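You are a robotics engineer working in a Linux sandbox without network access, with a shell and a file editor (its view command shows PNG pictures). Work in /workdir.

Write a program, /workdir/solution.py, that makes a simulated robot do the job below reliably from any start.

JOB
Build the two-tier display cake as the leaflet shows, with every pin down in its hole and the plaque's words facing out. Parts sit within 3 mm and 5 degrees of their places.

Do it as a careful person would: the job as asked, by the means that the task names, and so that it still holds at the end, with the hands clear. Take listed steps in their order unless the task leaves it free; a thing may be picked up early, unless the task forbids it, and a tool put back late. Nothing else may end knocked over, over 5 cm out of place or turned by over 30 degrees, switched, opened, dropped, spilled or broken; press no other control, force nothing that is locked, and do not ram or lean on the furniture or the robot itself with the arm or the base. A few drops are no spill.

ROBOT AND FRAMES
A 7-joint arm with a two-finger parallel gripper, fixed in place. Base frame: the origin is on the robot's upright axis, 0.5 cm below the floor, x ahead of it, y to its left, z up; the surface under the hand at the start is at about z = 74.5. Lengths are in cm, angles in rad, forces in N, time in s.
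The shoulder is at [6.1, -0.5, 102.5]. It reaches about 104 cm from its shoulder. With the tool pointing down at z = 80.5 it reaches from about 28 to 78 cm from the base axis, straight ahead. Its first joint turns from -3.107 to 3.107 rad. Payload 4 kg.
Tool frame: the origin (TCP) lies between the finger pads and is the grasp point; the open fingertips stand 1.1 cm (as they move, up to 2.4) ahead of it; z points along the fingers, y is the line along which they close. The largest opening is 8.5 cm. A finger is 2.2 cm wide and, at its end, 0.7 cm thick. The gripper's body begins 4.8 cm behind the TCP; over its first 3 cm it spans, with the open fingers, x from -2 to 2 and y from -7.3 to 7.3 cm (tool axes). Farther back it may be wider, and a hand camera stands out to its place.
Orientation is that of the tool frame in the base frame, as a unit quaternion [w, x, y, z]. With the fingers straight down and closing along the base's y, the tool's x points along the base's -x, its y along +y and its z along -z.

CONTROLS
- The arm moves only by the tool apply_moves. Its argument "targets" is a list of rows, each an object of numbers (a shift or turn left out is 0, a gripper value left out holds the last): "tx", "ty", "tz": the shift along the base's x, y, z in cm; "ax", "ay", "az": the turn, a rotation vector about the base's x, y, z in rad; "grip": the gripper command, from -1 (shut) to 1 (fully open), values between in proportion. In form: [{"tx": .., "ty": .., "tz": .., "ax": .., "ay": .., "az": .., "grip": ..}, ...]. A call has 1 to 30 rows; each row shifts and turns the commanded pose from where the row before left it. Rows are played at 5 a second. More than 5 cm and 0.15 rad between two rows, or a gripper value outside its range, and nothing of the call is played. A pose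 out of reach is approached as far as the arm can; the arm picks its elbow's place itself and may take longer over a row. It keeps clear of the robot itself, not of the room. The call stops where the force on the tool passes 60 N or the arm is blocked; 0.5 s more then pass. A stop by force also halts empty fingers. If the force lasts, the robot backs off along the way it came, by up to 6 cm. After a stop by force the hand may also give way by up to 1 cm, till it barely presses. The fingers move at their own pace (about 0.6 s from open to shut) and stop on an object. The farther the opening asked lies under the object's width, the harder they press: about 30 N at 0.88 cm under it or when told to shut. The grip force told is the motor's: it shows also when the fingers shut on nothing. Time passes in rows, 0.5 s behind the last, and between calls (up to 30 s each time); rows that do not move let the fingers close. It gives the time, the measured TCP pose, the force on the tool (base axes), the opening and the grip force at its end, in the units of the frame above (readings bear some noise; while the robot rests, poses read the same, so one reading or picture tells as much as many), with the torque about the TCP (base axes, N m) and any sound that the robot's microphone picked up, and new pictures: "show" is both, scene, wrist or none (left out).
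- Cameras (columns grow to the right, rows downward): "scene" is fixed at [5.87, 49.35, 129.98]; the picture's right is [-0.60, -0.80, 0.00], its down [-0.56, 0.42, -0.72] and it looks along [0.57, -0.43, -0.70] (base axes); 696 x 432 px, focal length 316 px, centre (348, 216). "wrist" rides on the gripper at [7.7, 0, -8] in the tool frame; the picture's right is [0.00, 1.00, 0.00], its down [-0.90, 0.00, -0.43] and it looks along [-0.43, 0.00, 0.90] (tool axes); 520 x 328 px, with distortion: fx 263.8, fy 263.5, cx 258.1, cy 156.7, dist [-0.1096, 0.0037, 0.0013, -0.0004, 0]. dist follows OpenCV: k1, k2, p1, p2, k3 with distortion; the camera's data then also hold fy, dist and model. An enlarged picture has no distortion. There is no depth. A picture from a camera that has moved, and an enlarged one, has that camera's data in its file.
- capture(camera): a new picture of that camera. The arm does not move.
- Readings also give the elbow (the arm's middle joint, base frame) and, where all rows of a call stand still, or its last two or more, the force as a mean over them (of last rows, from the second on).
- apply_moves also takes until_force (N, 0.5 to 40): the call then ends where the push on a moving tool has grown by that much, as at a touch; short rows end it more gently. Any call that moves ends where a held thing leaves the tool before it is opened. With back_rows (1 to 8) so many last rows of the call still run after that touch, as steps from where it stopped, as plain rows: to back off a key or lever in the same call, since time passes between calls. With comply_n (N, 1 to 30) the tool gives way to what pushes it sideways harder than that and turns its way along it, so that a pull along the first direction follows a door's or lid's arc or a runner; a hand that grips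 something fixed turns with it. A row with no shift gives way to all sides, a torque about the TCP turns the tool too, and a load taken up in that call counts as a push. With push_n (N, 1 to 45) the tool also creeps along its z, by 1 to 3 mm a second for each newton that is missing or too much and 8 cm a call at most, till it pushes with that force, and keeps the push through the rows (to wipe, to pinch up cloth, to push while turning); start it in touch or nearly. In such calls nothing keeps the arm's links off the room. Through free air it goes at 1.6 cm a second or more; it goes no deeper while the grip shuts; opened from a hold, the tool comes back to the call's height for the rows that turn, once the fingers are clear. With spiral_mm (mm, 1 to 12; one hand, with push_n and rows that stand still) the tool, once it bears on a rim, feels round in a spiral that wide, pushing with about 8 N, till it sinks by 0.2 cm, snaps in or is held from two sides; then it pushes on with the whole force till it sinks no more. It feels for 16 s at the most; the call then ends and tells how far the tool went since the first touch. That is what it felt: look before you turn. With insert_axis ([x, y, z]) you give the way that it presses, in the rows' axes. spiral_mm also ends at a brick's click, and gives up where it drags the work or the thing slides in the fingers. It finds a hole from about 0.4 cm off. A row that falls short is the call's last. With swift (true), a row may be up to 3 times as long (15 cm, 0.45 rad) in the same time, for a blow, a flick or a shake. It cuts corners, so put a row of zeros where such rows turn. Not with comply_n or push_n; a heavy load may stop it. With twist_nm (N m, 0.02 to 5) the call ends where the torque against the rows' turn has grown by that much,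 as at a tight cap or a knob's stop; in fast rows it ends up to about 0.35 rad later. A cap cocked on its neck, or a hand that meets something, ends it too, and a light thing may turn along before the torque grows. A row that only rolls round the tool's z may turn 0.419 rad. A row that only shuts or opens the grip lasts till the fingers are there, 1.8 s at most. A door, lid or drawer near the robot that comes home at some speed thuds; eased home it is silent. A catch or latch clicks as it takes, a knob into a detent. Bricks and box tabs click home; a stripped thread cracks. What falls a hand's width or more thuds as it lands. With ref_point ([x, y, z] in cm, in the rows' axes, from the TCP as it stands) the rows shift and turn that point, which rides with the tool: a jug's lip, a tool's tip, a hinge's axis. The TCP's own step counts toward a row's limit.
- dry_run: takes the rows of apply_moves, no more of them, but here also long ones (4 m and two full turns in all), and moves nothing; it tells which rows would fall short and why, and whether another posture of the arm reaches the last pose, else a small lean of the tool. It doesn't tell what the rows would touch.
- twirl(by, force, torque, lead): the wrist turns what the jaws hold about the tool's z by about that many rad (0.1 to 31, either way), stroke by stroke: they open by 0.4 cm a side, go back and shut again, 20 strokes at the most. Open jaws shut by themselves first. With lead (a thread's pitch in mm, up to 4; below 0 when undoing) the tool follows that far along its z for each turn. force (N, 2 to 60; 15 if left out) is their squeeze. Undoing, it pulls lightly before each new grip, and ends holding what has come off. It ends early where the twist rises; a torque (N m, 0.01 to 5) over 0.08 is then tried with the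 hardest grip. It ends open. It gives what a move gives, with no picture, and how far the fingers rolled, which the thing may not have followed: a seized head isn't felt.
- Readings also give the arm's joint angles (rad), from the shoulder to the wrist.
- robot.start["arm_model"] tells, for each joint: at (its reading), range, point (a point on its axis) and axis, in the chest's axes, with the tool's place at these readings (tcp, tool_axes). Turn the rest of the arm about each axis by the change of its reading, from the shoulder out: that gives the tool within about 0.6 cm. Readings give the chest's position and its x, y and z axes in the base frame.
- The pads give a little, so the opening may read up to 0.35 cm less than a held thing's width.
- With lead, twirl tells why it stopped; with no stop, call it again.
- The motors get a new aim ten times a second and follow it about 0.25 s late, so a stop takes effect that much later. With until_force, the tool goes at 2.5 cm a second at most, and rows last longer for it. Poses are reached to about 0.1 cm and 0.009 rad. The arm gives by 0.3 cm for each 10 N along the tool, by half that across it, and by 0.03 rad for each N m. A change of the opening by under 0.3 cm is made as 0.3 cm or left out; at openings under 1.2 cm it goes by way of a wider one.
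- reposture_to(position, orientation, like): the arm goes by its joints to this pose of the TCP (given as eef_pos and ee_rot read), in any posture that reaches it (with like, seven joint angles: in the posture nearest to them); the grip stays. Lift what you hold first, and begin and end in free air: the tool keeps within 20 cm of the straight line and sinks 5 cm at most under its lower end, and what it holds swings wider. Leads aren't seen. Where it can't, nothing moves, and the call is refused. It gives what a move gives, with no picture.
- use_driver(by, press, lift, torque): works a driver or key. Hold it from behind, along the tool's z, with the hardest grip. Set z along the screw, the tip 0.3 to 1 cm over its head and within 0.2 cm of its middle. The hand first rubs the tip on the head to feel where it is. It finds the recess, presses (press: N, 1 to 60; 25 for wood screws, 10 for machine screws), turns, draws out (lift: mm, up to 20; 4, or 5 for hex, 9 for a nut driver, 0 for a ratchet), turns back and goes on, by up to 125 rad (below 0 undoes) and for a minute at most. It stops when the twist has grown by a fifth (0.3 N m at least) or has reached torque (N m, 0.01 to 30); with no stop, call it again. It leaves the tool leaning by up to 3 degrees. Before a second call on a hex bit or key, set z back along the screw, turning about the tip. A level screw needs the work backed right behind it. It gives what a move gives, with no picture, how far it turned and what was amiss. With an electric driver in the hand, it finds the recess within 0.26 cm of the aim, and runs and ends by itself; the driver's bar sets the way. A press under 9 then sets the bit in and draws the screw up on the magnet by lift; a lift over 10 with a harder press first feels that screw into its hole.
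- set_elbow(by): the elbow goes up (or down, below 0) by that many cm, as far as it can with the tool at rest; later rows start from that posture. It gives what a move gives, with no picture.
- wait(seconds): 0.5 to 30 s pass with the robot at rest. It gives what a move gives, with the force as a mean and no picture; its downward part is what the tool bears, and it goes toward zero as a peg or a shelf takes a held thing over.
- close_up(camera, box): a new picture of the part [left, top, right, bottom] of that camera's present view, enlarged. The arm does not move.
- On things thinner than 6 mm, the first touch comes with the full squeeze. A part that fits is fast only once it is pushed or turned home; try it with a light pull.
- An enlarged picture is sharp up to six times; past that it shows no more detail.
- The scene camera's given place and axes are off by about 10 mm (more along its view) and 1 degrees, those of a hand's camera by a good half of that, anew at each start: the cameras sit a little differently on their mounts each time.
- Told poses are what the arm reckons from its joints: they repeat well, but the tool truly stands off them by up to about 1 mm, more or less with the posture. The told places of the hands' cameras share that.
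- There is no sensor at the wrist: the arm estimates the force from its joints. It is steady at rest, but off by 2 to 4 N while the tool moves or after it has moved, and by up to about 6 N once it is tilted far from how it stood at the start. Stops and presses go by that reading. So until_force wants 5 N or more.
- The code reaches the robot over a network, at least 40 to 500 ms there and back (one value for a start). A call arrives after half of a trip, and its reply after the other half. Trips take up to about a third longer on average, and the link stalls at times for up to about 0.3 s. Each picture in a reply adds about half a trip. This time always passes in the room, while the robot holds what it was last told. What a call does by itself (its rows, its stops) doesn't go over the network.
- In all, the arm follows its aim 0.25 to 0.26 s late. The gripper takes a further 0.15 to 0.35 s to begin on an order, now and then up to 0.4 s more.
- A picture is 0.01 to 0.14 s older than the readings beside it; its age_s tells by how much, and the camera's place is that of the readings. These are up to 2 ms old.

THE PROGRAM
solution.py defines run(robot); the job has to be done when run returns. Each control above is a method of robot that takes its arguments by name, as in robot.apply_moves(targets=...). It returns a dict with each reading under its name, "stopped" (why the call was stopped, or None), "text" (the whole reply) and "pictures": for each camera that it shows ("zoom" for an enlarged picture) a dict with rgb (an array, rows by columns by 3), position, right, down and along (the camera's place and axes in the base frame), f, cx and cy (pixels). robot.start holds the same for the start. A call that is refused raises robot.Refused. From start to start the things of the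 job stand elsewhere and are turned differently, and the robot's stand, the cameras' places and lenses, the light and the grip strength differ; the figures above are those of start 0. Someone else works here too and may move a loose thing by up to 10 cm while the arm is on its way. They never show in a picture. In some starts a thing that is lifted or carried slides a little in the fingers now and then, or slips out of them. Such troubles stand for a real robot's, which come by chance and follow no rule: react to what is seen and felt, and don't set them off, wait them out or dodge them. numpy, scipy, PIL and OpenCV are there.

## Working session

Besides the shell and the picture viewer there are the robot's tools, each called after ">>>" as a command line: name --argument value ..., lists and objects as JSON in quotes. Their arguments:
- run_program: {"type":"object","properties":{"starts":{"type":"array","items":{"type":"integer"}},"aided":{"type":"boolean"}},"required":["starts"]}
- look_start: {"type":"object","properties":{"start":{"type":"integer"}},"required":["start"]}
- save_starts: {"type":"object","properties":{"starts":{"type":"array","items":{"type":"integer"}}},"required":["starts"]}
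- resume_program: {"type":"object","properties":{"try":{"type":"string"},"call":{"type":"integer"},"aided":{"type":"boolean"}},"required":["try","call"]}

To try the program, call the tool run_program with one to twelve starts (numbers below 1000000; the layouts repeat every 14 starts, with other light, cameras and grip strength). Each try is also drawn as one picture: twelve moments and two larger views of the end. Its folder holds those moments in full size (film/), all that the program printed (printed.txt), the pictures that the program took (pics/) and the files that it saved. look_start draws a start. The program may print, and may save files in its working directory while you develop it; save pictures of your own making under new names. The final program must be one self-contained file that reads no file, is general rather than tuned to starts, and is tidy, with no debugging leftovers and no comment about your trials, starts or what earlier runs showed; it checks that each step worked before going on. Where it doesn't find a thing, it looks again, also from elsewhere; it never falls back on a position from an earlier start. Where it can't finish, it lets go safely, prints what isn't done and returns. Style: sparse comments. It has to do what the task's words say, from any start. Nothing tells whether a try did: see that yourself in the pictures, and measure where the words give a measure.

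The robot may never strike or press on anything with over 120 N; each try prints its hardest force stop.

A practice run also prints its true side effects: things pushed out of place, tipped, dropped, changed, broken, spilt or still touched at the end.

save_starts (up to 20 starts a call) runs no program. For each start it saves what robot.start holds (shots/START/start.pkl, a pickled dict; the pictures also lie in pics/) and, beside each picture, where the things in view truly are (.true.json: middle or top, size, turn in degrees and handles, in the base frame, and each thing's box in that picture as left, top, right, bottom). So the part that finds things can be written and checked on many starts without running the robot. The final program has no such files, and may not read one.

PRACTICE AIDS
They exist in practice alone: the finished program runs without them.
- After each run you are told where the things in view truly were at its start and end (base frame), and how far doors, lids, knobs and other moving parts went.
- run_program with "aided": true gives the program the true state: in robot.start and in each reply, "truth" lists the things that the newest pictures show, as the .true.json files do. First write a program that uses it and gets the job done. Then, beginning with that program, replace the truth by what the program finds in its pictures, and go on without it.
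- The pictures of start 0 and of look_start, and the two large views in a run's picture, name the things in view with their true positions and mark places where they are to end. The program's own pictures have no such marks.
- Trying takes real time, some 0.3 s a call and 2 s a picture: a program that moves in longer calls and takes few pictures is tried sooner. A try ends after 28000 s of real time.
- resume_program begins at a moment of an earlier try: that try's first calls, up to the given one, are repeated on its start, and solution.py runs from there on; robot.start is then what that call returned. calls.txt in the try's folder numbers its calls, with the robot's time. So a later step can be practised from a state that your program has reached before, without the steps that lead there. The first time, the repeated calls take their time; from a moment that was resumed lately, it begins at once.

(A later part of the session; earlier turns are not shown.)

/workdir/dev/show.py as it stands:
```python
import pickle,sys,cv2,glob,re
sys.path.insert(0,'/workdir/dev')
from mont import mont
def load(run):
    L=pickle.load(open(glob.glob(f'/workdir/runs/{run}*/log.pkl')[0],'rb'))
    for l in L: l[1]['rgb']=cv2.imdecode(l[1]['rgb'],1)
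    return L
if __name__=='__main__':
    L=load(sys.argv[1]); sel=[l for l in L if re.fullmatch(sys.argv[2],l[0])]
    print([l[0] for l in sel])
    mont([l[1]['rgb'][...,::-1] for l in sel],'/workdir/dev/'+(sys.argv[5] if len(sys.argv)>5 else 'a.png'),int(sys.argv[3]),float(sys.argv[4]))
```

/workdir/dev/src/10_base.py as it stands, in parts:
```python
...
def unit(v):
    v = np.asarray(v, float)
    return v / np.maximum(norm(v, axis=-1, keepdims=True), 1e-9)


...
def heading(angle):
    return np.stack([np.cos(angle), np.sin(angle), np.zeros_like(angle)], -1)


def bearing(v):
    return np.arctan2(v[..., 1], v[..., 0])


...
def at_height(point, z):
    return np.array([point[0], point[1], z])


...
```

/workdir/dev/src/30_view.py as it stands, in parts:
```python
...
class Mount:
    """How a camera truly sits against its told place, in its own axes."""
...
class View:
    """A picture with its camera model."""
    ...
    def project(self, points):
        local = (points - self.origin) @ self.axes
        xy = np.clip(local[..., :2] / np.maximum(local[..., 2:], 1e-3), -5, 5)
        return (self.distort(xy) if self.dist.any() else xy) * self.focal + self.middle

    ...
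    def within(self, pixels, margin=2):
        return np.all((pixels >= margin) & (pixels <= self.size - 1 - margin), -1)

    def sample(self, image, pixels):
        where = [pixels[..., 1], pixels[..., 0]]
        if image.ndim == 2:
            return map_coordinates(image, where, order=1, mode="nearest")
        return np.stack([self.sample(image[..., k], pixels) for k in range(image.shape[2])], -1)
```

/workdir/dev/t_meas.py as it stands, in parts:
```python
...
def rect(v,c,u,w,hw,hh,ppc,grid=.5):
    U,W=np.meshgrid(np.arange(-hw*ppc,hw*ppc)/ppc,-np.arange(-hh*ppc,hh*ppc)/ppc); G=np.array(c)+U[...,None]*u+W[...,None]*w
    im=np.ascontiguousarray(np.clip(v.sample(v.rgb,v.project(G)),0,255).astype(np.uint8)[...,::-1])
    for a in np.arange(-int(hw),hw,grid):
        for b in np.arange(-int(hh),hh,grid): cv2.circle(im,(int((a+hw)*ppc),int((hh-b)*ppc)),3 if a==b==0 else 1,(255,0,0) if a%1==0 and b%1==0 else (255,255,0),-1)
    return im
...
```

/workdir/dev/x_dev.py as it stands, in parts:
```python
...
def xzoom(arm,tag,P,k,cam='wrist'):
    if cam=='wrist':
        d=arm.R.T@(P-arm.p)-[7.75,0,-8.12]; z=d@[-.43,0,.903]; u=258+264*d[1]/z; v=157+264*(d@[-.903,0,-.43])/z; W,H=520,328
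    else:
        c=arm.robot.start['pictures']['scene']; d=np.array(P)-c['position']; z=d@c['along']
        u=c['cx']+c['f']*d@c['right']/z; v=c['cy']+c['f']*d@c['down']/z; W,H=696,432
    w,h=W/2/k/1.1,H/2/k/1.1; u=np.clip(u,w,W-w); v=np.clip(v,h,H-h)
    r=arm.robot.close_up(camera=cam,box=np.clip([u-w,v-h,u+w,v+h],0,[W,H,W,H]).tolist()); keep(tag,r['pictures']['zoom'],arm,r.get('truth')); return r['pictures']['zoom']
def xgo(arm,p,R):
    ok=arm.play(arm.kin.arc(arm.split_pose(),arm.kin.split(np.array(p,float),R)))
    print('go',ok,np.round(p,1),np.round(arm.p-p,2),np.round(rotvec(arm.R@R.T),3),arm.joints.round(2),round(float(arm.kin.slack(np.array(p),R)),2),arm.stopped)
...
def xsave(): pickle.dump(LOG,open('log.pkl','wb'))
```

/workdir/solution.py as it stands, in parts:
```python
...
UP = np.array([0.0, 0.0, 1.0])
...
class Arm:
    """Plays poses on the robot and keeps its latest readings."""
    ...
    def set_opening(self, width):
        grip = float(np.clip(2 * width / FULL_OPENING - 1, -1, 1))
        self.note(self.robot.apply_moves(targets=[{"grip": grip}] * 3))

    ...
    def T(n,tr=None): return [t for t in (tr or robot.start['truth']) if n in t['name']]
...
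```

View /workdir/dev/a.png

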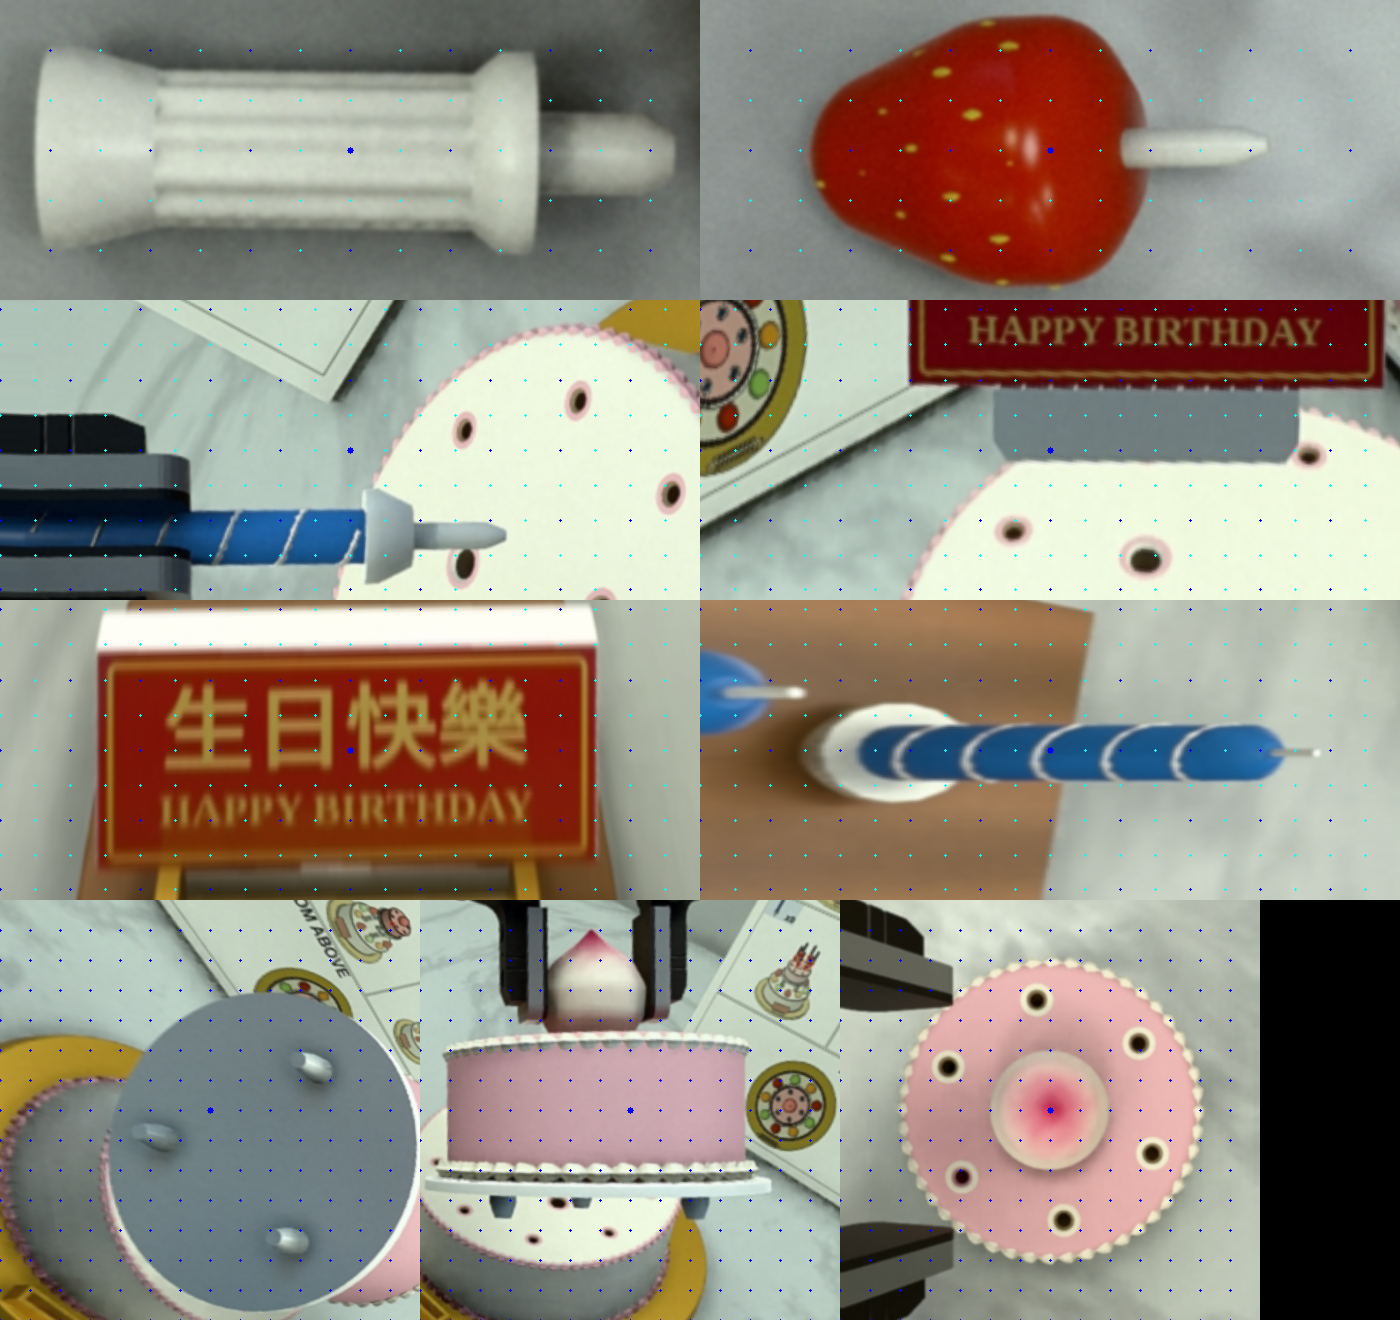

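```bash
cd /workdir; cat dev/t_meas2.py dev/t_meas.py dev/t_cal.py dev/mont.py; ls start0 start0/pics shots shots/0 shots/0/pics
```

```text
from t_meas import *
M=Mount(); M.set(np.load('dev/cal15.npy')[:6]); L=load('009_start15')
h=heading(rad(-82.)); ax=h*np.cos(rad(20.))+UP*np.sin(rad(20.))
ims=[rect(View(L[0][1],M),[7.9,-63.8,74.85],heading(rad(35.)),heading(rad(125.)),3.5,1.5,100),rect(View(L[4][1],M),[49.8,5.4,75.1],ax,np.cross(UP,h),3.5,1.5,100)]
M=Mount(); x=np.load('dev/cal14.npy'); M.set(x[:6]); zt=x[8]-7.8; print(zt); L=load('010_start14'); T=lambda t:[l for l in L if l[0]==t]
l=T('cand')[2]; ims.append(rect(View(l[1],Mount()),l[2]+l[3][:,2]*3.5,l[3][:,2],l[3][:,1],5,15/7,70))
l=T('plq')[4]; ims.append(rect(View(l[1],Mount()),l[2]+l[3][:,2]*3.3,l[3][:,1],-l[3][:,2],5,15/7,70))
ims.append(rect(View(T('plq')[1][1],M),[61.18,-14.2,zt+4],heading(rad(-84.6)),UP,5,15/7,70))
ims.append(rect(View(T('cand')[1][1],M),[43.2,1.2,zt+5],UP,X,5,15/7,70))
mont(ims,'dev/a.png',2,1)
# small cake holes
V=[View(l[1],M) for l in T('small')[:3]]; obs=[]
for v in V:
    g=v.rgb[...,0]; n,lab,st,cen=cv2.connectedComponentsWithStats((g<150).astype(np.uint8))
    for i in range(1,n):
        P=v.on_level(cen[i],zt+6)-[66.4,1.1,0]
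        if 100<st[i,4]<600 and 3<norm(P[:2])<4.3: obs.append((v,cen[i],round((np.degrees(bearing(P))+143)/60)))
r=least_squares(lambda x:np.concatenate([v.project(x[:3]+x[3]*heading(x[4]+k*np.pi/3))-c for v,c,k in obs]),[66.4,1.1,zt+6,3.6,rad(-143)],loss='cauchy'); print(len(obs),r.x[:4]-[0,0,zt,0],np.degrees(r.x[4]),np.median(abs(r.fun)))
A=np.linspace(0,2*np.pi,1440,endpoint=False)
for v in V:
  for rr in (4.6,4.75,4.9,5.05,5.2):
    g=v.sample(v.rgb[...,1],v.project(r.x[:3]+[0,0,.1]+rr*heading(A+r.x[4]))); F=np.fft.rfft(g)/720; k=20+np.argmax(abs(F[20:100])); print(rr,k,abs(F[k]).round(1),np.degrees(np.angle(F[k])).round(),end=' | ')
  print()
# pins
l=T('small')[5]; v=View(l[1],Mount()); R=l[3]; c=l[2]+R[:,2]*8.1
print('holes in tool frame',(-np.degrees(r.x[4]))%60)
im2=[rect(v,c,R[:,0],R[:,1],7,7,30,1)]
l=T('small')[3]; v=View(l[1],Mount()); R=l[3]; im2.append(rect(v,l[2]+R[:,2]*4,R[:,1],-R[:,2],7,7,30,1))
im2.append(rect(V[0],r.x[:3],X,Y,7,7,30,1))
a=cv2.imread('dev/a.png'); b=np.hstack(im2); cv2.imwrite('dev/a.png',np.vstack([a,np.pad(b,((0,0),(0,a.shape[1]-b.shape[1]),(0,0)))]))
import sys,glob; sys.path.insert(0,'/workdir/dev')
from show import load
from mont import mont
for f in sorted(glob.glob('/workdir/dev/src/[123]0*.py')): exec(open(f).read())
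def rect(v,c,u,w,hw,hh,ppc,grid=.5):
    U,W=np.meshgrid(np.arange(-hw*ppc,hw*ppc)/ppc,-np.arange(-hh*ppc,hh*ppc)/ppc); G=np.array(c)+U[...,None]*u+W[...,None]*w
    im=np.ascontiguousarray(np.clip(v.sample(v.rgb,v.project(G)),0,255).astype(np.uint8)[...,::-1])
    for a in np.arange(-int(hw),hw,grid):
        for b in np.arange(-int(hh),hh,grid): cv2.circle(im,(int((a+hw)*ppc),int((hh-b)*ppc)),3 if a==b==0 else 1,(255,0,0) if a%1==0 and b%1==0 else (255,255,0),-1)
    return im
X,Y=np.eye(3)[:2]
if __name__=='__main__':
    seen={}
    for s in range(14,21):
        for l in load(f'008_start{s}'):
            for t in l[5]: seen.setdefault(t['name'],(s,t['size'],t['foot_top_z'],t['centre'],t['yaw']))
            for t in l[5]:
                if 'plaque' in t['name'] and s==14: seen['14'+t['name']]=t
    for k,v in seen.items(): print(k,v)
    M=Mount(); M.set(np.load('dev/cal15.npy')[:6]); L=load('009_start15')
    ims=[rect(View(L[0][1],M),[7.9,-63.8,74.85],heading(rad(-55.)),heading(rad(35.)),4,2.5,80),rect(View(L[4][1],M),[49.8,5.4,75.1],X,Y,3.2,2,100),rect(View(L[8][1],M),[48.1,-6.4,74.9],X,Y,3.2,2,100)]
    M=Mount(); M.set(np.load('dev/cal14.npy')[:6]); L=load('009_start14')
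    ims.append(rect(View(L[0][1],M),[60,-14,80.2],X,Y,8,5,40,1))
    mont(ims,'dev/a.png',2,1)
import sys,glob; sys.path.insert(0,'/workdir/dev')
from show import load
for f in sorted(glob.glob('/workdir/dev/src/[123]0*.py')): exec(open(f).read())
def dots(v,P,mode):
    s=v.scale(P); k=int(2.4*s)|1
    g=v.rgb[...,0 if mode==0 else 1]; bg=cv2.medianBlur(np.clip(g,0,255).astype(np.uint8),min(255,int(3.2*s)|1)).astype(np.float32)+1
    w=np.clip((.85-g/bg)/.25,0,1) if mode==0 else np.clip((.95-g/bg)/.1,0,1)
    n,lab,st,cen=cv2.connectedComponentsWithStats((w>.1).astype(np.uint8)); out=[]
    for i in range(1,n):
        x,y,W,H,A=st[i]
        if not .1*s*s<A<4*s*s or A<.6*W*H or x<2 or y<2 or x+W>518 or y+H>326: continue
        ww=w[y:y+H,x:x+W]*(lab[y:y+H,x:x+W]==i); m=cv2.moments(ww)
        if (g/bg)[y:y+H,x:x+W].min()>.5: continue
        out.append([x+m['m10']/m['m00'],y+m['m01']/m['m00']])
    return np.array(out)
for s in (14,15,17,18,20):
  L=load(f'008_start{s}'); t=[t for t in L[0][5] if t['name'].startswith('large')][0]; C=np.array(t['centre'])+[0,0,3.9]; yaw=rad(t['yaw']-90)
  for mode in (0,1):
    M=Mount(); obs=[]
    for l in L[1:]:
        v=View(l[1],M); 
        if not v.within(v.project(C),30): continue
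        d=dots(v,C,mode); X=v.on_level(d,C[2])-C; r=norm(X[:,:2],axis=1); a=np.degrees(bearing(X)-yaw)
        k=np.where(r>5.3,np.round(a/40)%9,9+np.round((a-60)/120)%3).astype(int); ok=(r<8.3)
        obs.append((l[0],v,d[ok],k[ok]))
    A=rad(np.r_[np.arange(9)*40,60,180,300])
    def res(x,tags=('cal','survey')):
        M.set(x[:6]); P=x[6:9]+heading(x[9]+A)*np.r_[[x[10]]*9,[x[11]]*3][:,None]
        return np.concatenate([(v.project(P[k])-d).ravel() for tg,v,d,k in obs if tg in tags])
    r=least_squares(res,np.r_[np.zeros(6),C,yaw,7.1,3.6],loss='cauchy',f_scale=.5)
    print(s,mode,r.x[:3].round(2),r.x[3:6].round(4),(r.x[6:9]-C).round(2),r.x[10:].round(3),np.median(abs(r.fun)).round(2),[ (np.median(res(r.x,(z,)).reshape(-1,2),axis=0)).round(2) for z in('z1','z2')],np.median(res(r.x,('cal',)).reshape(-1,2)[-8:],axis=0).round(2))
  print([ (l[1]['f'],l[1]['cx'],l[1]['cy']) for l in L[-2:]])
  f0=[v.focal.copy() for _,v,_,_ in obs]
  np.save(f'dev/cal{s}.npy',r.x)
  def res2(x):
      for f,(tg,v,d,k) in zip(f0,obs): v.focal=f*x[10]
      return res(np.r_[x[:10],7.1,3.6])
  r=least_squares(res2,np.r_[r.x[:10],1],loss='cauchy',f_scale=.5); print('   f',r.x[10].round(4),r.x[:3].round(2),np.median(abs(r.fun)).round(2))
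import cv2, numpy as np, sys
def mont(files,out,cols=2,scale=1.0):
    ims=[cv2.imread(f) if isinstance(f,str) else f for f in files]
    ims=[cv2.resize(i,None,fx=scale,fy=scale,interpolation=cv2.INTER_CUBIC if scale>1 else cv2.INTER_AREA) for i in ims]
    h=max(i.shape[0] for i in ims); w=max(i.shape[1] for i in ims)
    rows=(len(ims)+cols-1)//cols
    M=np.zeros((rows*h,cols*w,3),np.uint8)
    for k,i in enumerate(ims):
        M[k//cols*h:k//cols*h+i.shape[0],k%cols*w:k%cols*w+i.shape[1]]=i
    cv2.imwrite(out,M)
if __name__=='__main__':
    mont(sys.argv[4:],sys.argv[1],int(sys.argv[2]),float(sys.argv[3]))
shots:
0
1
10
11
12
13
14
15
16
17
2
28
29
3
4
43
5
57
6
7
8
9

shots/0:
pics
start.pkl

shots/0/pics:
000_scene.json
000_scene.png
000_scene.true.json
000_wrist.json
000_wrist.png
000_wrist.true.json

start0:
pics

start0/pics:
000_scene.json
000_scene.png
000_wrist.json
000_wrist.png
```

```bash
cd /workdir
rm -f dev/a.png; python3 dev/show.py 008_start15 'scene|survey' 4 0.72
```

```text
['scene', 'survey', 'survey', 'survey', 'survey', 'survey', 'survey', 'survey', 'survey', 'survey', 'survey', 'survey', 'survey', 'survey', 'survey']
```

View /workdir/dev/a.png

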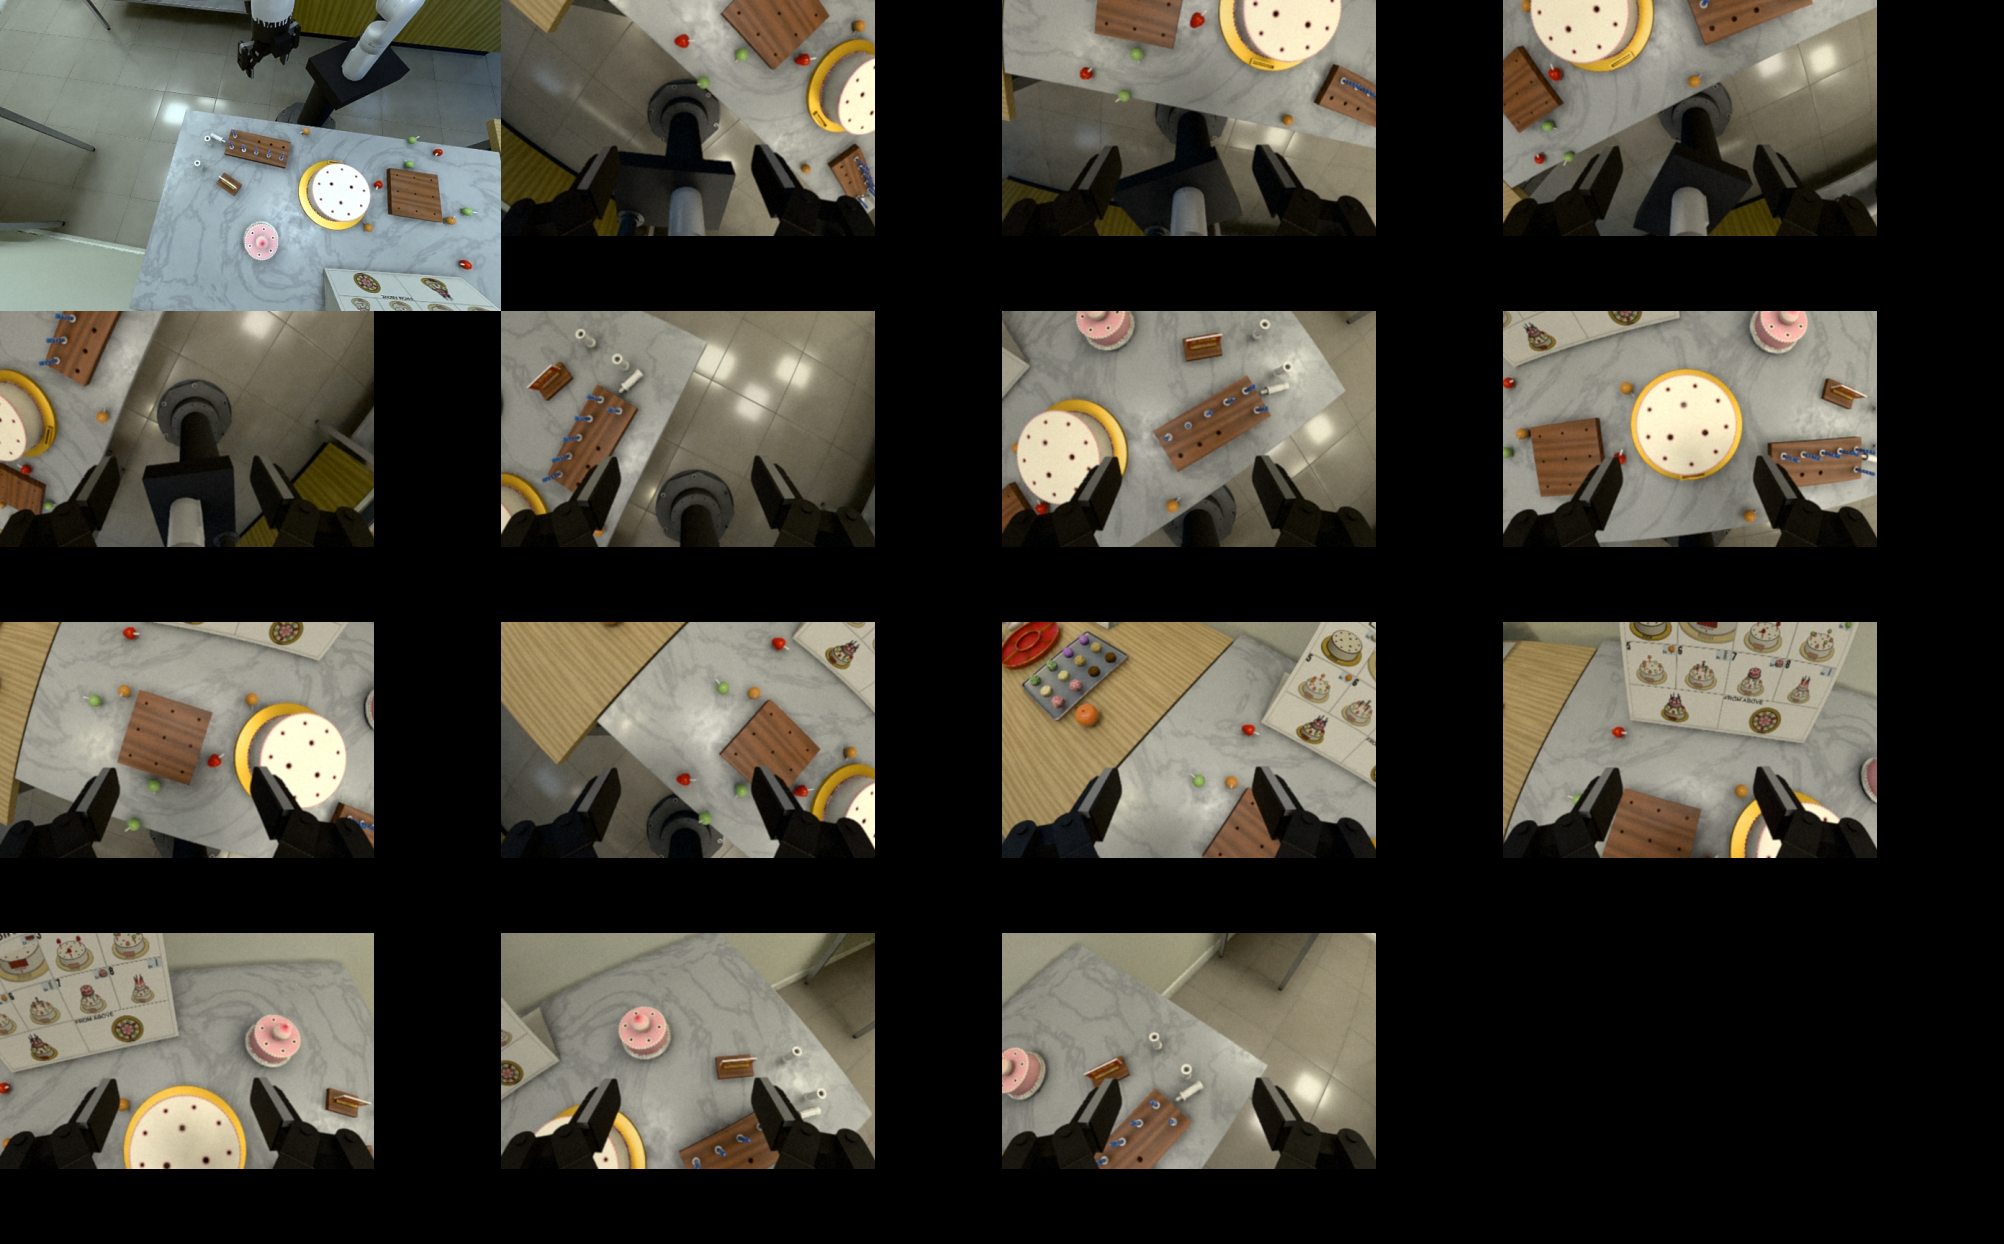

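```bash
cd /workdir; cat dev/t_leaf.py; cat > dev/t_col.py <<'E'
from t_meas import *
for s in (14,15,17,18,20):
    x=np.load(f'dev/cal{s}.npy'); M=Mount(); M.set(x[:6]); L=load(f'008_start{s}'); C=x[6:9]; zt=C[2]-7.8
    V=[View(l[1],M) for l in L if l[0]=='survey']; T={t['name']:t for l in L for t in l[5]}
    if s==14: print(list(T)); print(T[[k for k in T if 'straw' in k][0]])
    A=np.linspace(0,6.28,60)
    def samp(P):
        o=[]
        for v in V:
            px=v.project(P); ok=v.within(px)&(px[:,1]<195); o.append(v.sample(v.rgb,px[ok]))
        return np.vstack(o)
    tb=np.median(samp(np.vstack([at_height(C,zt)+r*heading(A) for r in (15,18,21,24)])),0); g=tb.mean()/tb
    print(s,'table',tb.round())
    def rep(n,P):
        h=cv2.cvtColor((samp(P)*g)[None].astype(np.float32),cv2.COLOR_RGB2HSV)[0]; h[:,0]=(h[:,0]+60)%360-60
        q=np.percentile(h,[15,50,85],axis=0); print('   %-8s H'%n,q[:,0].round(),'S',q[:,1].round(2),'V',q[:,2].round())
    for n in ('straw','green','orange'):
        rep(n,np.vstack([np.array(t['centre'])+r*heading(A) for k,t in T.items() if n in k for r in (.2,.5)]))
    rep('gold',at_height(C,zt+.4)+11.3*heading(bearing(-C)+np.linspace(-1.5,1.5,60)))
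    rep('cream',C+5.3*heading(A))
    for k,t in T.items():
        if 'rack' in k: rep(k[:8],at_height(t['centre'],zt+2)+3*heading(A))
        if 'small' in k: rep('pink',at_height(t['centre'],zt+5.9)+4.4*heading(A))
L=load('008_start16')
for i,l in enumerate(L):
    t=[t for t in l[5] if t['name'].startswith('large')]
    if t: print(i,l[0],l[2].round(),t[0]['centre'],t[0]['yaw'])
E
python3 dev/t_col.py
```

```text
import sys,glob; sys.path.insert(0,'/workdir/dev')
from show import load
from mont import mont
for f in sorted(glob.glob('/workdir/dev/src/[123]0*.py')): exec(open(f).read())
ims=[];mos=[]
for s in (14,15,17,18,20):
    L=load(f'008_start{s}'); x=np.load(f'dev/cal{s}.npy'); M=Mount(); M.set(x[:6]); zt=x[8]-7.8
    V=[View(l[1],M) for l in L if l[0]=='survey']
    sift=cv2.SIFT_create(); F=[sift.detectAndCompute(cv2.cvtColor(v.picture['rgb'],cv2.COLOR_RGB2GRAY),None) for v in V]
    pts=[]
    for i in range(5,14):
      for j in range(i+1,14):
        for m,n in cv2.BFMatcher().knnMatch(F[i][1],F[j][1],k=2):
            if m.distance>.75*n.distance: continue
            a=V[i].ray(F[i][0][m.queryIdx].pt); b=V[j].ray(F[j][0][m.trainIdx].pt)
            if a@b>.98: continue
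            t=np.linalg.lstsq(np.c_[a,-b],V[j].origin-V[i].origin,rcond=None)[0]; P=V[i].origin+a*t[0];Q=V[j].origin+b*t[1]
            if norm(P-Q)<.2 and P[2]>zt+2 and t.min()>15 and flat_distance(P,x[6:9])>13: pts.append((P+Q)/2)
    pts=np.array(pts); rng=np.random.default_rng(0); best=None
    for k in range(1000):
        p=pts[rng.choice(len(pts),3,replace=False)]; n=unit(np.cross(p[1]-p[0],p[2]-p[0])); inl=abs((pts-p[0])@n)<.2
        if .1<abs(n[2])<.9 and (best is None or inl.sum()>best.sum()): best=inl
    c=pts[best].mean(0); n=np.linalg.svd(pts[best]-c)[2][2]; n*=np.sign(n[2]); u=unit(np.cross(UP,n)); w=np.cross(n,u); c=c-w*(c[2]-zt)/w[2]
    print(s,best.sum(),'slope',np.degrees(np.arccos(n[2])).round(1),'foot',c.round(1),'facing',np.degrees(bearing(n)).round(1))
    U,W=np.meshgrid(np.arange(-40,40,.1),np.arange(45,-3,-.1)); G=c+U[...,None]*u+W[...,None]*w
    v=max(V,key=lambda v:v.within(v.project(G[::20,200:600:20])).sum()); px=v.project(G); ims.append((v.sample(v.rgb,px)*v.within(px)[...,None]).astype(np.uint8)[...,::-1])
    if s==14:
        v=View(L[0][1],Mount()); px=v.project(G); ims.append((v.sample(v.rgb,px)*v.within(px)[...,None]).astype(np.uint8)[...,::-1])
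mont(ims,'dev/a.png',2,1)
['large display cake', 'wax strawberry', 'green melon ball', 'orange melon ball', 'cake pillar', 'small display cake', 'birthday candle']
{'name': 'wax strawberry', 'centre': [36.8, 24.9, 76.1], 'size': [2.6, 2.6, 4.5], 'yaw': 91.0, 'tilt': 111, 'foot_top_z': [73.6, 78.5]}
14 table [210. 205. 203.]
   straw    H [3. 4. 4.] S [0.86 0.92 0.98] V [185. 204. 225.]
   green    H [75. 77. 77.] S [0.4  0.51 0.55] V [172. 198. 217.]
   orange   H [22. 24. 26.] S [0.67 0.74 0.79] V [217. 233. 243.]
   gold     H [36. 40. 54.] S [0.19 0.47 0.72] V [213. 249. 250.]
   cream    H [ 61. 105. 163.] S [0.03 0.04 0.06] V [250. 256. 257.]
   pink     H [-26. -22. -18.] S [0.18 0.21 0.22] V [246. 248. 249.]
15 table [147. 145. 135.]
   straw    H [ 8. 10. 11.] S [0.82 0.91 0.97] V [139. 160. 173.]
   green    H [85. 86. 87.] S [0.37 0.41 0.44] V [138. 150. 159.]
   orange   H [32. 33. 35.] S [0.55 0.65 0.73] V [153. 171. 183.]
   gold     H [41. 44. 45.] S [0.28 0.63 0.78] V [175. 231. 245.]
   cream    H [39. 43. 66.] S [0.08 0.11 0.12] V [227. 244. 248.]
   pink     H [-2.  0.  3.] S [0.23 0.25 0.26] V [218. 227. 239.]
17 table [194. 190. 182.]
   straw    H [4. 5. 6.] S [0.89 0.95 0.98] V [218. 235. 245.]
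   green    H [83. 84. 86.] S [0.51 0.57 0.59] V [224. 240. 249.]
   orange   H [ 34.  36. 174.] S [0.02 0.78 0.92] V [217. 248. 253.]
   gold     H [48. 51. 62.] S [0.27 0.76 0.87] V [182. 247. 251.]
   cream    H [122. 172. 203.] S [0.02 0.02 0.03] V [252. 253. 255.]
   pink     H [13. 15. 20.] S [0.15 0.18 0.23] V [245. 247. 248.]
18 table [113. 121. 122.]
   straw    H [-7. -6. -4.] S [0.6  0.87 0.93] V [138. 151. 165.]
   green    H [78. 78. 79.] S [0.53 0.57 0.6 ] V [127. 160. 186.]
   orange   H [24. 26. 27.] S [0.38 0.73 0.78] V [178. 205. 237.]
   gold     H [44. 46. 47.] S [0.43 0.65 0.73] V [165. 209. 235.]
   cream    H [38. 39. 39.] S [0.12 0.13 0.13] V [221. 231. 242.]
   pink     H [6. 7. 8.] S [0.25 0.27 0.28] V [203. 215. 223.]
20 table [149. 147. 131.]
   straw    H [-4. -4. -3.] S [0.82 0.9  0.94] V [182. 198. 217.]
   green    H [81. 82. 83.] S [0.52 0.56 0.59] V [194. 213. 226.]
   orange   H [28. 29. 31.] S [0.61 0.75 0.82] V [208. 225. 242.]
   gold     H [41. 42. 43.] S [0.34 0.7  0.82] V [183. 225. 238.]
   cream    H [52. 55. 59.] S [0.05 0.06 0.07] V [227. 234. 241.]
   pink     H [-13. -12. -10.] S [0.22 0.25 0.26] V [235. 237. 242.]
0 scene [ 49.  -5. 108.] [63.3, 2.9, 78.6] -116.0
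1 survey [ 29.  31. 107.] [63.3, 2.9, 78.6] -116.0
2 survey [ 42.  15. 107.] [63.3, 2.9, 78.6] -116.0
3 survey [ 43. -11. 107.] [63.3, 2.9, 78.6] -116.0
4 survey [ 30. -31. 107.] [63.3, 2.9, 78.6] -116.0
5 survey [ 36. -40. 104.] [63.3, 2.9, 78.6] -116.0
6 survey [ 52. -21. 104.] [63.3, 2.9, 78.6] -116.0
7 survey [ 56.   3. 104.] [63.3, 2.9, 78.6] -116.0
8 survey [ 51.  24. 104.] [63.3, 2.9, 78.6] -116.0
9 survey [ 36.  40. 104.] [63.3, 2.9, 78.6] -116.0
10 survey [ 46.  44. 104.] [63.3, 2.9, 78.6] -116.0
11 survey [ 59.  25. 104.] [63.3, 2.9, 78.6] -116.0
12 survey [ 65.   3. 104.] [63.3, 2.9, 78.6] -116.0
13 survey [ 62. -19. 104.] [63.3, 2.9, 78.6] -116.0
14 survey [ 50. -39. 104.] [63.3, 2.9, 78.6] -116.0
15 cal [60.  3. 98.] [63.3, 2.9, 78.6] -116.0
16 cal [60.  3. 89.] [63.3, 2.9, 78.6] -116.0
17 cal [63.  3. 90.] [63.3, 2.9, 78.6] -116.0
18 cal [63.  3. 90.] [63.3, 2.9, 78.6] -116.0
19 cal [64.  3. 90.] [63.3, 2.9, 78.6] -116.0
20 cal [63.  2. 90.] [63.3, 2.9, 78.6] -116.0
21 cal [64.  3. 90.] [63.3, 2.9, 78.6] -116.0
22 cal [56.  3. 88.] [68.7, -2.1, 78.6] -115.0
23 cal [60. -1. 90.] [68.7, -2.1, 78.6] -115.0
24 cal [60.  7. 90.] [68.7, -2.1, 78.6] -115.0
25 z1 [60.  7. 90.] [68.7, -2.1, 78.6] -115.0
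26 z2 [60.  7. 90.] [68.7, -2.1, 78.6] -115.0
```

```bash
cd /workdir; cat > dev/t_hand.py <<'E'
from t_meas import *
import pickle
L=pickle.load(open('runs/005_start0/log.pkl','rb'))
print(type(L),len(L))
for i,l in enumerate(L):
    print(i,[ (type(a).__name__ if not isinstance(a,str) else a) for a in l] if not isinstance(l,dict) else list(l))
    if i>3: break
L=load('010_start14')
for i,l in enumerate(L):
    v=View(l[1],Mount())
    if v.size[0]>600: print(i,l[0],(l[3].T@unit(v.origin-l[2])).round(2),v.focal.round(),l[4])
E
python3 dev/t_hand.py; ls runs/005_start0 runs/005_start0/pics runs/006_start3/pics runs/007_start3/pics | head -80 | tr '\n' ' '
```

```text
<class 'list'> 33
0 ['cake', 'dict', 'ndarray', 'ndarray', 'float']
1 ['cakez', 'dict', 'ndarray', 'ndarray', 'float']
2 ['cake', 'dict', 'ndarray', 'ndarray', 'float']
3 ['cakez', 'dict', 'ndarray', 'ndarray', 'float']
4 ['cake', 'dict', 'ndarray', 'ndarray', 'float']
6 plq [ 0.42 -0.79 -0.45] [1184. 1184.] 7.2
7 plq [-0.84  0.04 -0.55] [1184. 1184.] 7.2
13 cand [ 0.97 -0.24  0.05] [1480. 1480.] 0.79
14 cand [ 0.81 -0.27 -0.53] [1479. 1479.] 0.79
18 pil [ 0.97 -0.25  0.06] [1479. 1479.] 1.94
19 pil [ 0.81 -0.26 -0.53] [1479. 1479.] 1.94
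26 small [ 0.96 -0.25  0.14] [740. 740.] 3.56
27 small [ 0.78 -0.23  0.58] [740. 740.] 3.56
28 small [ 0.57 -0.21  0.79] [740. 740.] 3.53
runs/005_start0: calls.txt film film.png log.pkl pics printed.txt solution.py  runs/005_start0/pics: 000_scene.json 000_scene.png 000_wrist.json 000_wrist.png 003_wrist.json 003_wrist.png 004_zoom.json 004_zoom.png 007_wrist.json 007_wrist.png 008_zoom.json 008_zoom.png 010_wrist.json 010_wrist.png 011_zoom.json 011_zoom.png 014_wrist.json 014_wrist.png 015_zoom.json 015_zoom.png 017_wrist.json 017_wrist.png 018_zoom.json 018_zoom.png 021_wrist.json 021_wrist.png 022_zoom.json 022_zoom.png 024_wrist.json 024_wrist.png 025_zoom.json 025_zoom.png 028_zoom.json 028_zoom.png 029_zoom.json 029_zoom.png 031_zoom.json 031_zoom.png 034_zoom.json 034_zoom.png 038_zoom.json 038_zoom.png 040_wrist.json 040_wrist.png 041_zoom.json 041_zoom.png 043_wrist.json 043_wrist.png 044_zoom.json 044_zoom.png 046_wrist.json 046_wrist.png 048_zoom.json 048_zoom.png 050_wrist.json 050_wrist.png 051_zoom.json 051_zoom.png 055_wrist.json 055_wrist.png 056_zoom.json 056_zoom.png 059_wrist.json 059_wrist.png 060_zoom.json 060_zoom.png 064_wrist.json 064_wrist.png 065_zoom.json 065_zoom.png 
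```

```bash
cd /workdir
cat > dev/build.sh <<'E'
#!/bin/bash
# build.sh [extra files]  -> solution.py
cd /workdir; cat dev/src/*.py "$@" > solution.py; python3 -m py_compile solution.py && wc -l solution.py
E
chmod +x dev/build.sh
python3 - <<'E'
import sys; sys.path.insert(0,'/workdir/dev')
from show import load
for t in load('008_start14')[0][5]: print(t['name'],t['centre'])
E
cat > dev/x_run.py <<'E'
def run(robot):
    import sys; sys.stdout=open('out.txt','w')
    arm=Arm(robot); c=robot.start['pictures']['scene']; O=np.array(c['position'])
    print(O,c['along'])
    d=unit(at_height(c['along'],0)); d=unit(d*np.cos(.42)-UP*np.sin(.42))
    Q=O+45*d
    z=unit(-UP-d*(-UP@d)); 
    def shot(tag,x):
        R=np.c_[x,np.cross(z,x),z]; xgo(arm,Q+z*8,R); xzoom(arm,tag,Q-z*3,1.9,'scene')
    side=np.cross(d,z); side*=np.sign(side@Q)
    arm.set_opening(3.5); shot('side',side)
    shot('front',d); xzoom(arm,'front',Q+z*4,4,'scene'); arm.set_opening(8.5); xzoom(arm,'front',Q+z*4,4,'scene'); arm.set_opening(1.4); xzoom(arm,'front',Q+z*4,4,'scene')
    arm.set_opening(8.5)
    xsave()
E
dev/build.sh dev/x_dev.py dev/x_run.py
```

```text
large display cake [52.3, 22.6, 78.6]
wax strawberry [48.2, 36.3, 76.0]
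green melon ball [33.0, 44.6, 76.3]
orange melon ball [33.9, 56.9, 75.9]
wax strawberry [54.6, 56.0, 76.0]
green melon ball [67.0, 45.4, 76.3]
orange melon ball [60.0, 46.1, 75.7]
wax strawberry [36.8, 24.9, 76.1]
green melon ball [48.4, 39.4, 76.5]
orange melon ball [26.6, 41.1, 75.7]
cake pillar [54.5, -26.7, 77.8]
cake pillar [55.3, -7.2, 77.8]
cake pillar [37.6, 16.7, 77.8]
small display cake [66.4, 1.1, 79.6]
birthday candle [41.1, -17.7, 79.2]
birthday candle [43.2, 1.2, 79.2]
316 solution.py
```

>>> run_program --starts '[14]' --aided true

```text
start 14: the program ran to its end; ended at 19 s after 11 calls; force stops 0; side effects: none; picture: runs/011_start14/film.png
truly, at the start (base frame, cm): large display cake middle [52.3, 22.6, 78.6], turned -81.0 degrees; wax strawberry middle [48.2, 36.3, 76.0], turned 117.0 degrees; green melon ball middle [33.0, 44.6, 76.3], turned -68.0 degrees; orange melon ball middle [33.9, 56.9, 75.9], turned -174.0 degrees; wax strawberry middle [54.6, 56.0, 76.0], turned 171.0 degrees; green melon ball middle [67.0, 45.4, 76.3], turned -117.0 degrees; orange melon ball middle [60.0, 46.1, 75.7], turned 134.0 degrees; wax strawberry middle [36.8, 24.9, 76.1], turned 91.0 degrees; green melon ball middle [48.4, 39.4, 76.5], turned -111.0 degrees; orange melon ball middle [26.6, 41.1, 75.7], turned 93.0 degrees; cake pillar middle [54.5, -26.7, 77.8], turned -32.0 degrees; cake pillar middle [55.3, -7.2, 77.8], turned -52.0 degrees; cake pillar middle [37.6, 16.7, 77.8], turned -59.0 degrees; small display cake middle [66.4, 1.1, 79.6], turned -143.0 degrees; birthday candle middle [41.1, -17.7, 79.2], turned 98.0 degrees; birthday candle middle [43.2, 1.2, 79.2], turned 98.0 degrees
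truly, at the end (base frame, cm): large display cake middle [52.3, 22.6, 78.6], turned -81.0 degrees; wax strawberry middle [48.2, 36.3, 76.0], turned 117.0 degrees; green melon ball middle [33.0, 44.6, 76.3], turned -68.0 degrees; orange melon ball middle [33.9, 56.9, 75.9], turned -174.0 degrees; wax strawberry middle [54.6, 56.0, 76.0], turned 171.0 degrees; green melon ball middle [67.0, 45.4, 76.3], turned -117.0 degrees; orange melon ball middle [60.0, 46.1, 75.7], turned 134.0 degrees; wax strawberry middle [36.8, 24.9, 76.1], turned 91.0 degrees; green melon ball middle [48.4, 39.4, 76.5], turned -111.0 degrees; orange melon ball middle [26.6, 41.1, 75.7], turned 93.0 degrees; cake pillar middle [54.5, -26.7, 77.8], turned -32.0 degrees; cake pillar middle [55.3, -7.2, 77.8], turned -52.0 degrees; cake pillar middle [37.6, 16.7, 77.8], turned -59.0 degrees; small display cake middle [66.4, 1.1, 79.6], turned -143.0 degrees; birthday candle middle [41.1, -17.7, 79.2], turned 98.0 degrees; birthday candle middle [43.2, 1.2, 79.2], turned 98.0 degrees
```

```bash
cd /workdir; cat runs/011_start14/out.txt; cat > dev/t_hand.py <<'E'
from t_meas import *
L=load('011_start14'); ims=[]
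for i,l in enumerate(L):
    v=View(l[1],Mount()); R=l[3]; u=R[:,0] if i==0 else R[:,1]
    ims.append(rect(v,l[2]-R[:,2]*12,-R[:,2],u,17.5,12.5,20,2) if i<2 else rect(v,l[2]-R[:,2]*4,u,-R[:,2],7,7.5,100/3,1))
a=np.hstack(ims[:2]); b=np.hstack(ims[2:])[:,:1400]
cv2.imwrite('dev/a.png',np.vstack([a,b]))
E
rm -f dev/a.png; python3 dev/t_hand.py
```

```text
[  5.87  49.31 130.24] [ 0.5704 -0.4551 -0.6837]
go True [ 35.4  25.7 104.6] [-0.03  0.03  0.08] [-0.001 -0.001 -0.001] [ 2.86 -0.45  2.15  1.58 -0.04  1.4   0.23] 0.49 None
go True [ 35.4  25.7 104.6] [-0.04 -0.02 -0.01] [-0.001 -0.003 -0.002] [ 2.86 -0.44  2.17  1.59 -0.04  1.39 -1.33] 0.49 None
```

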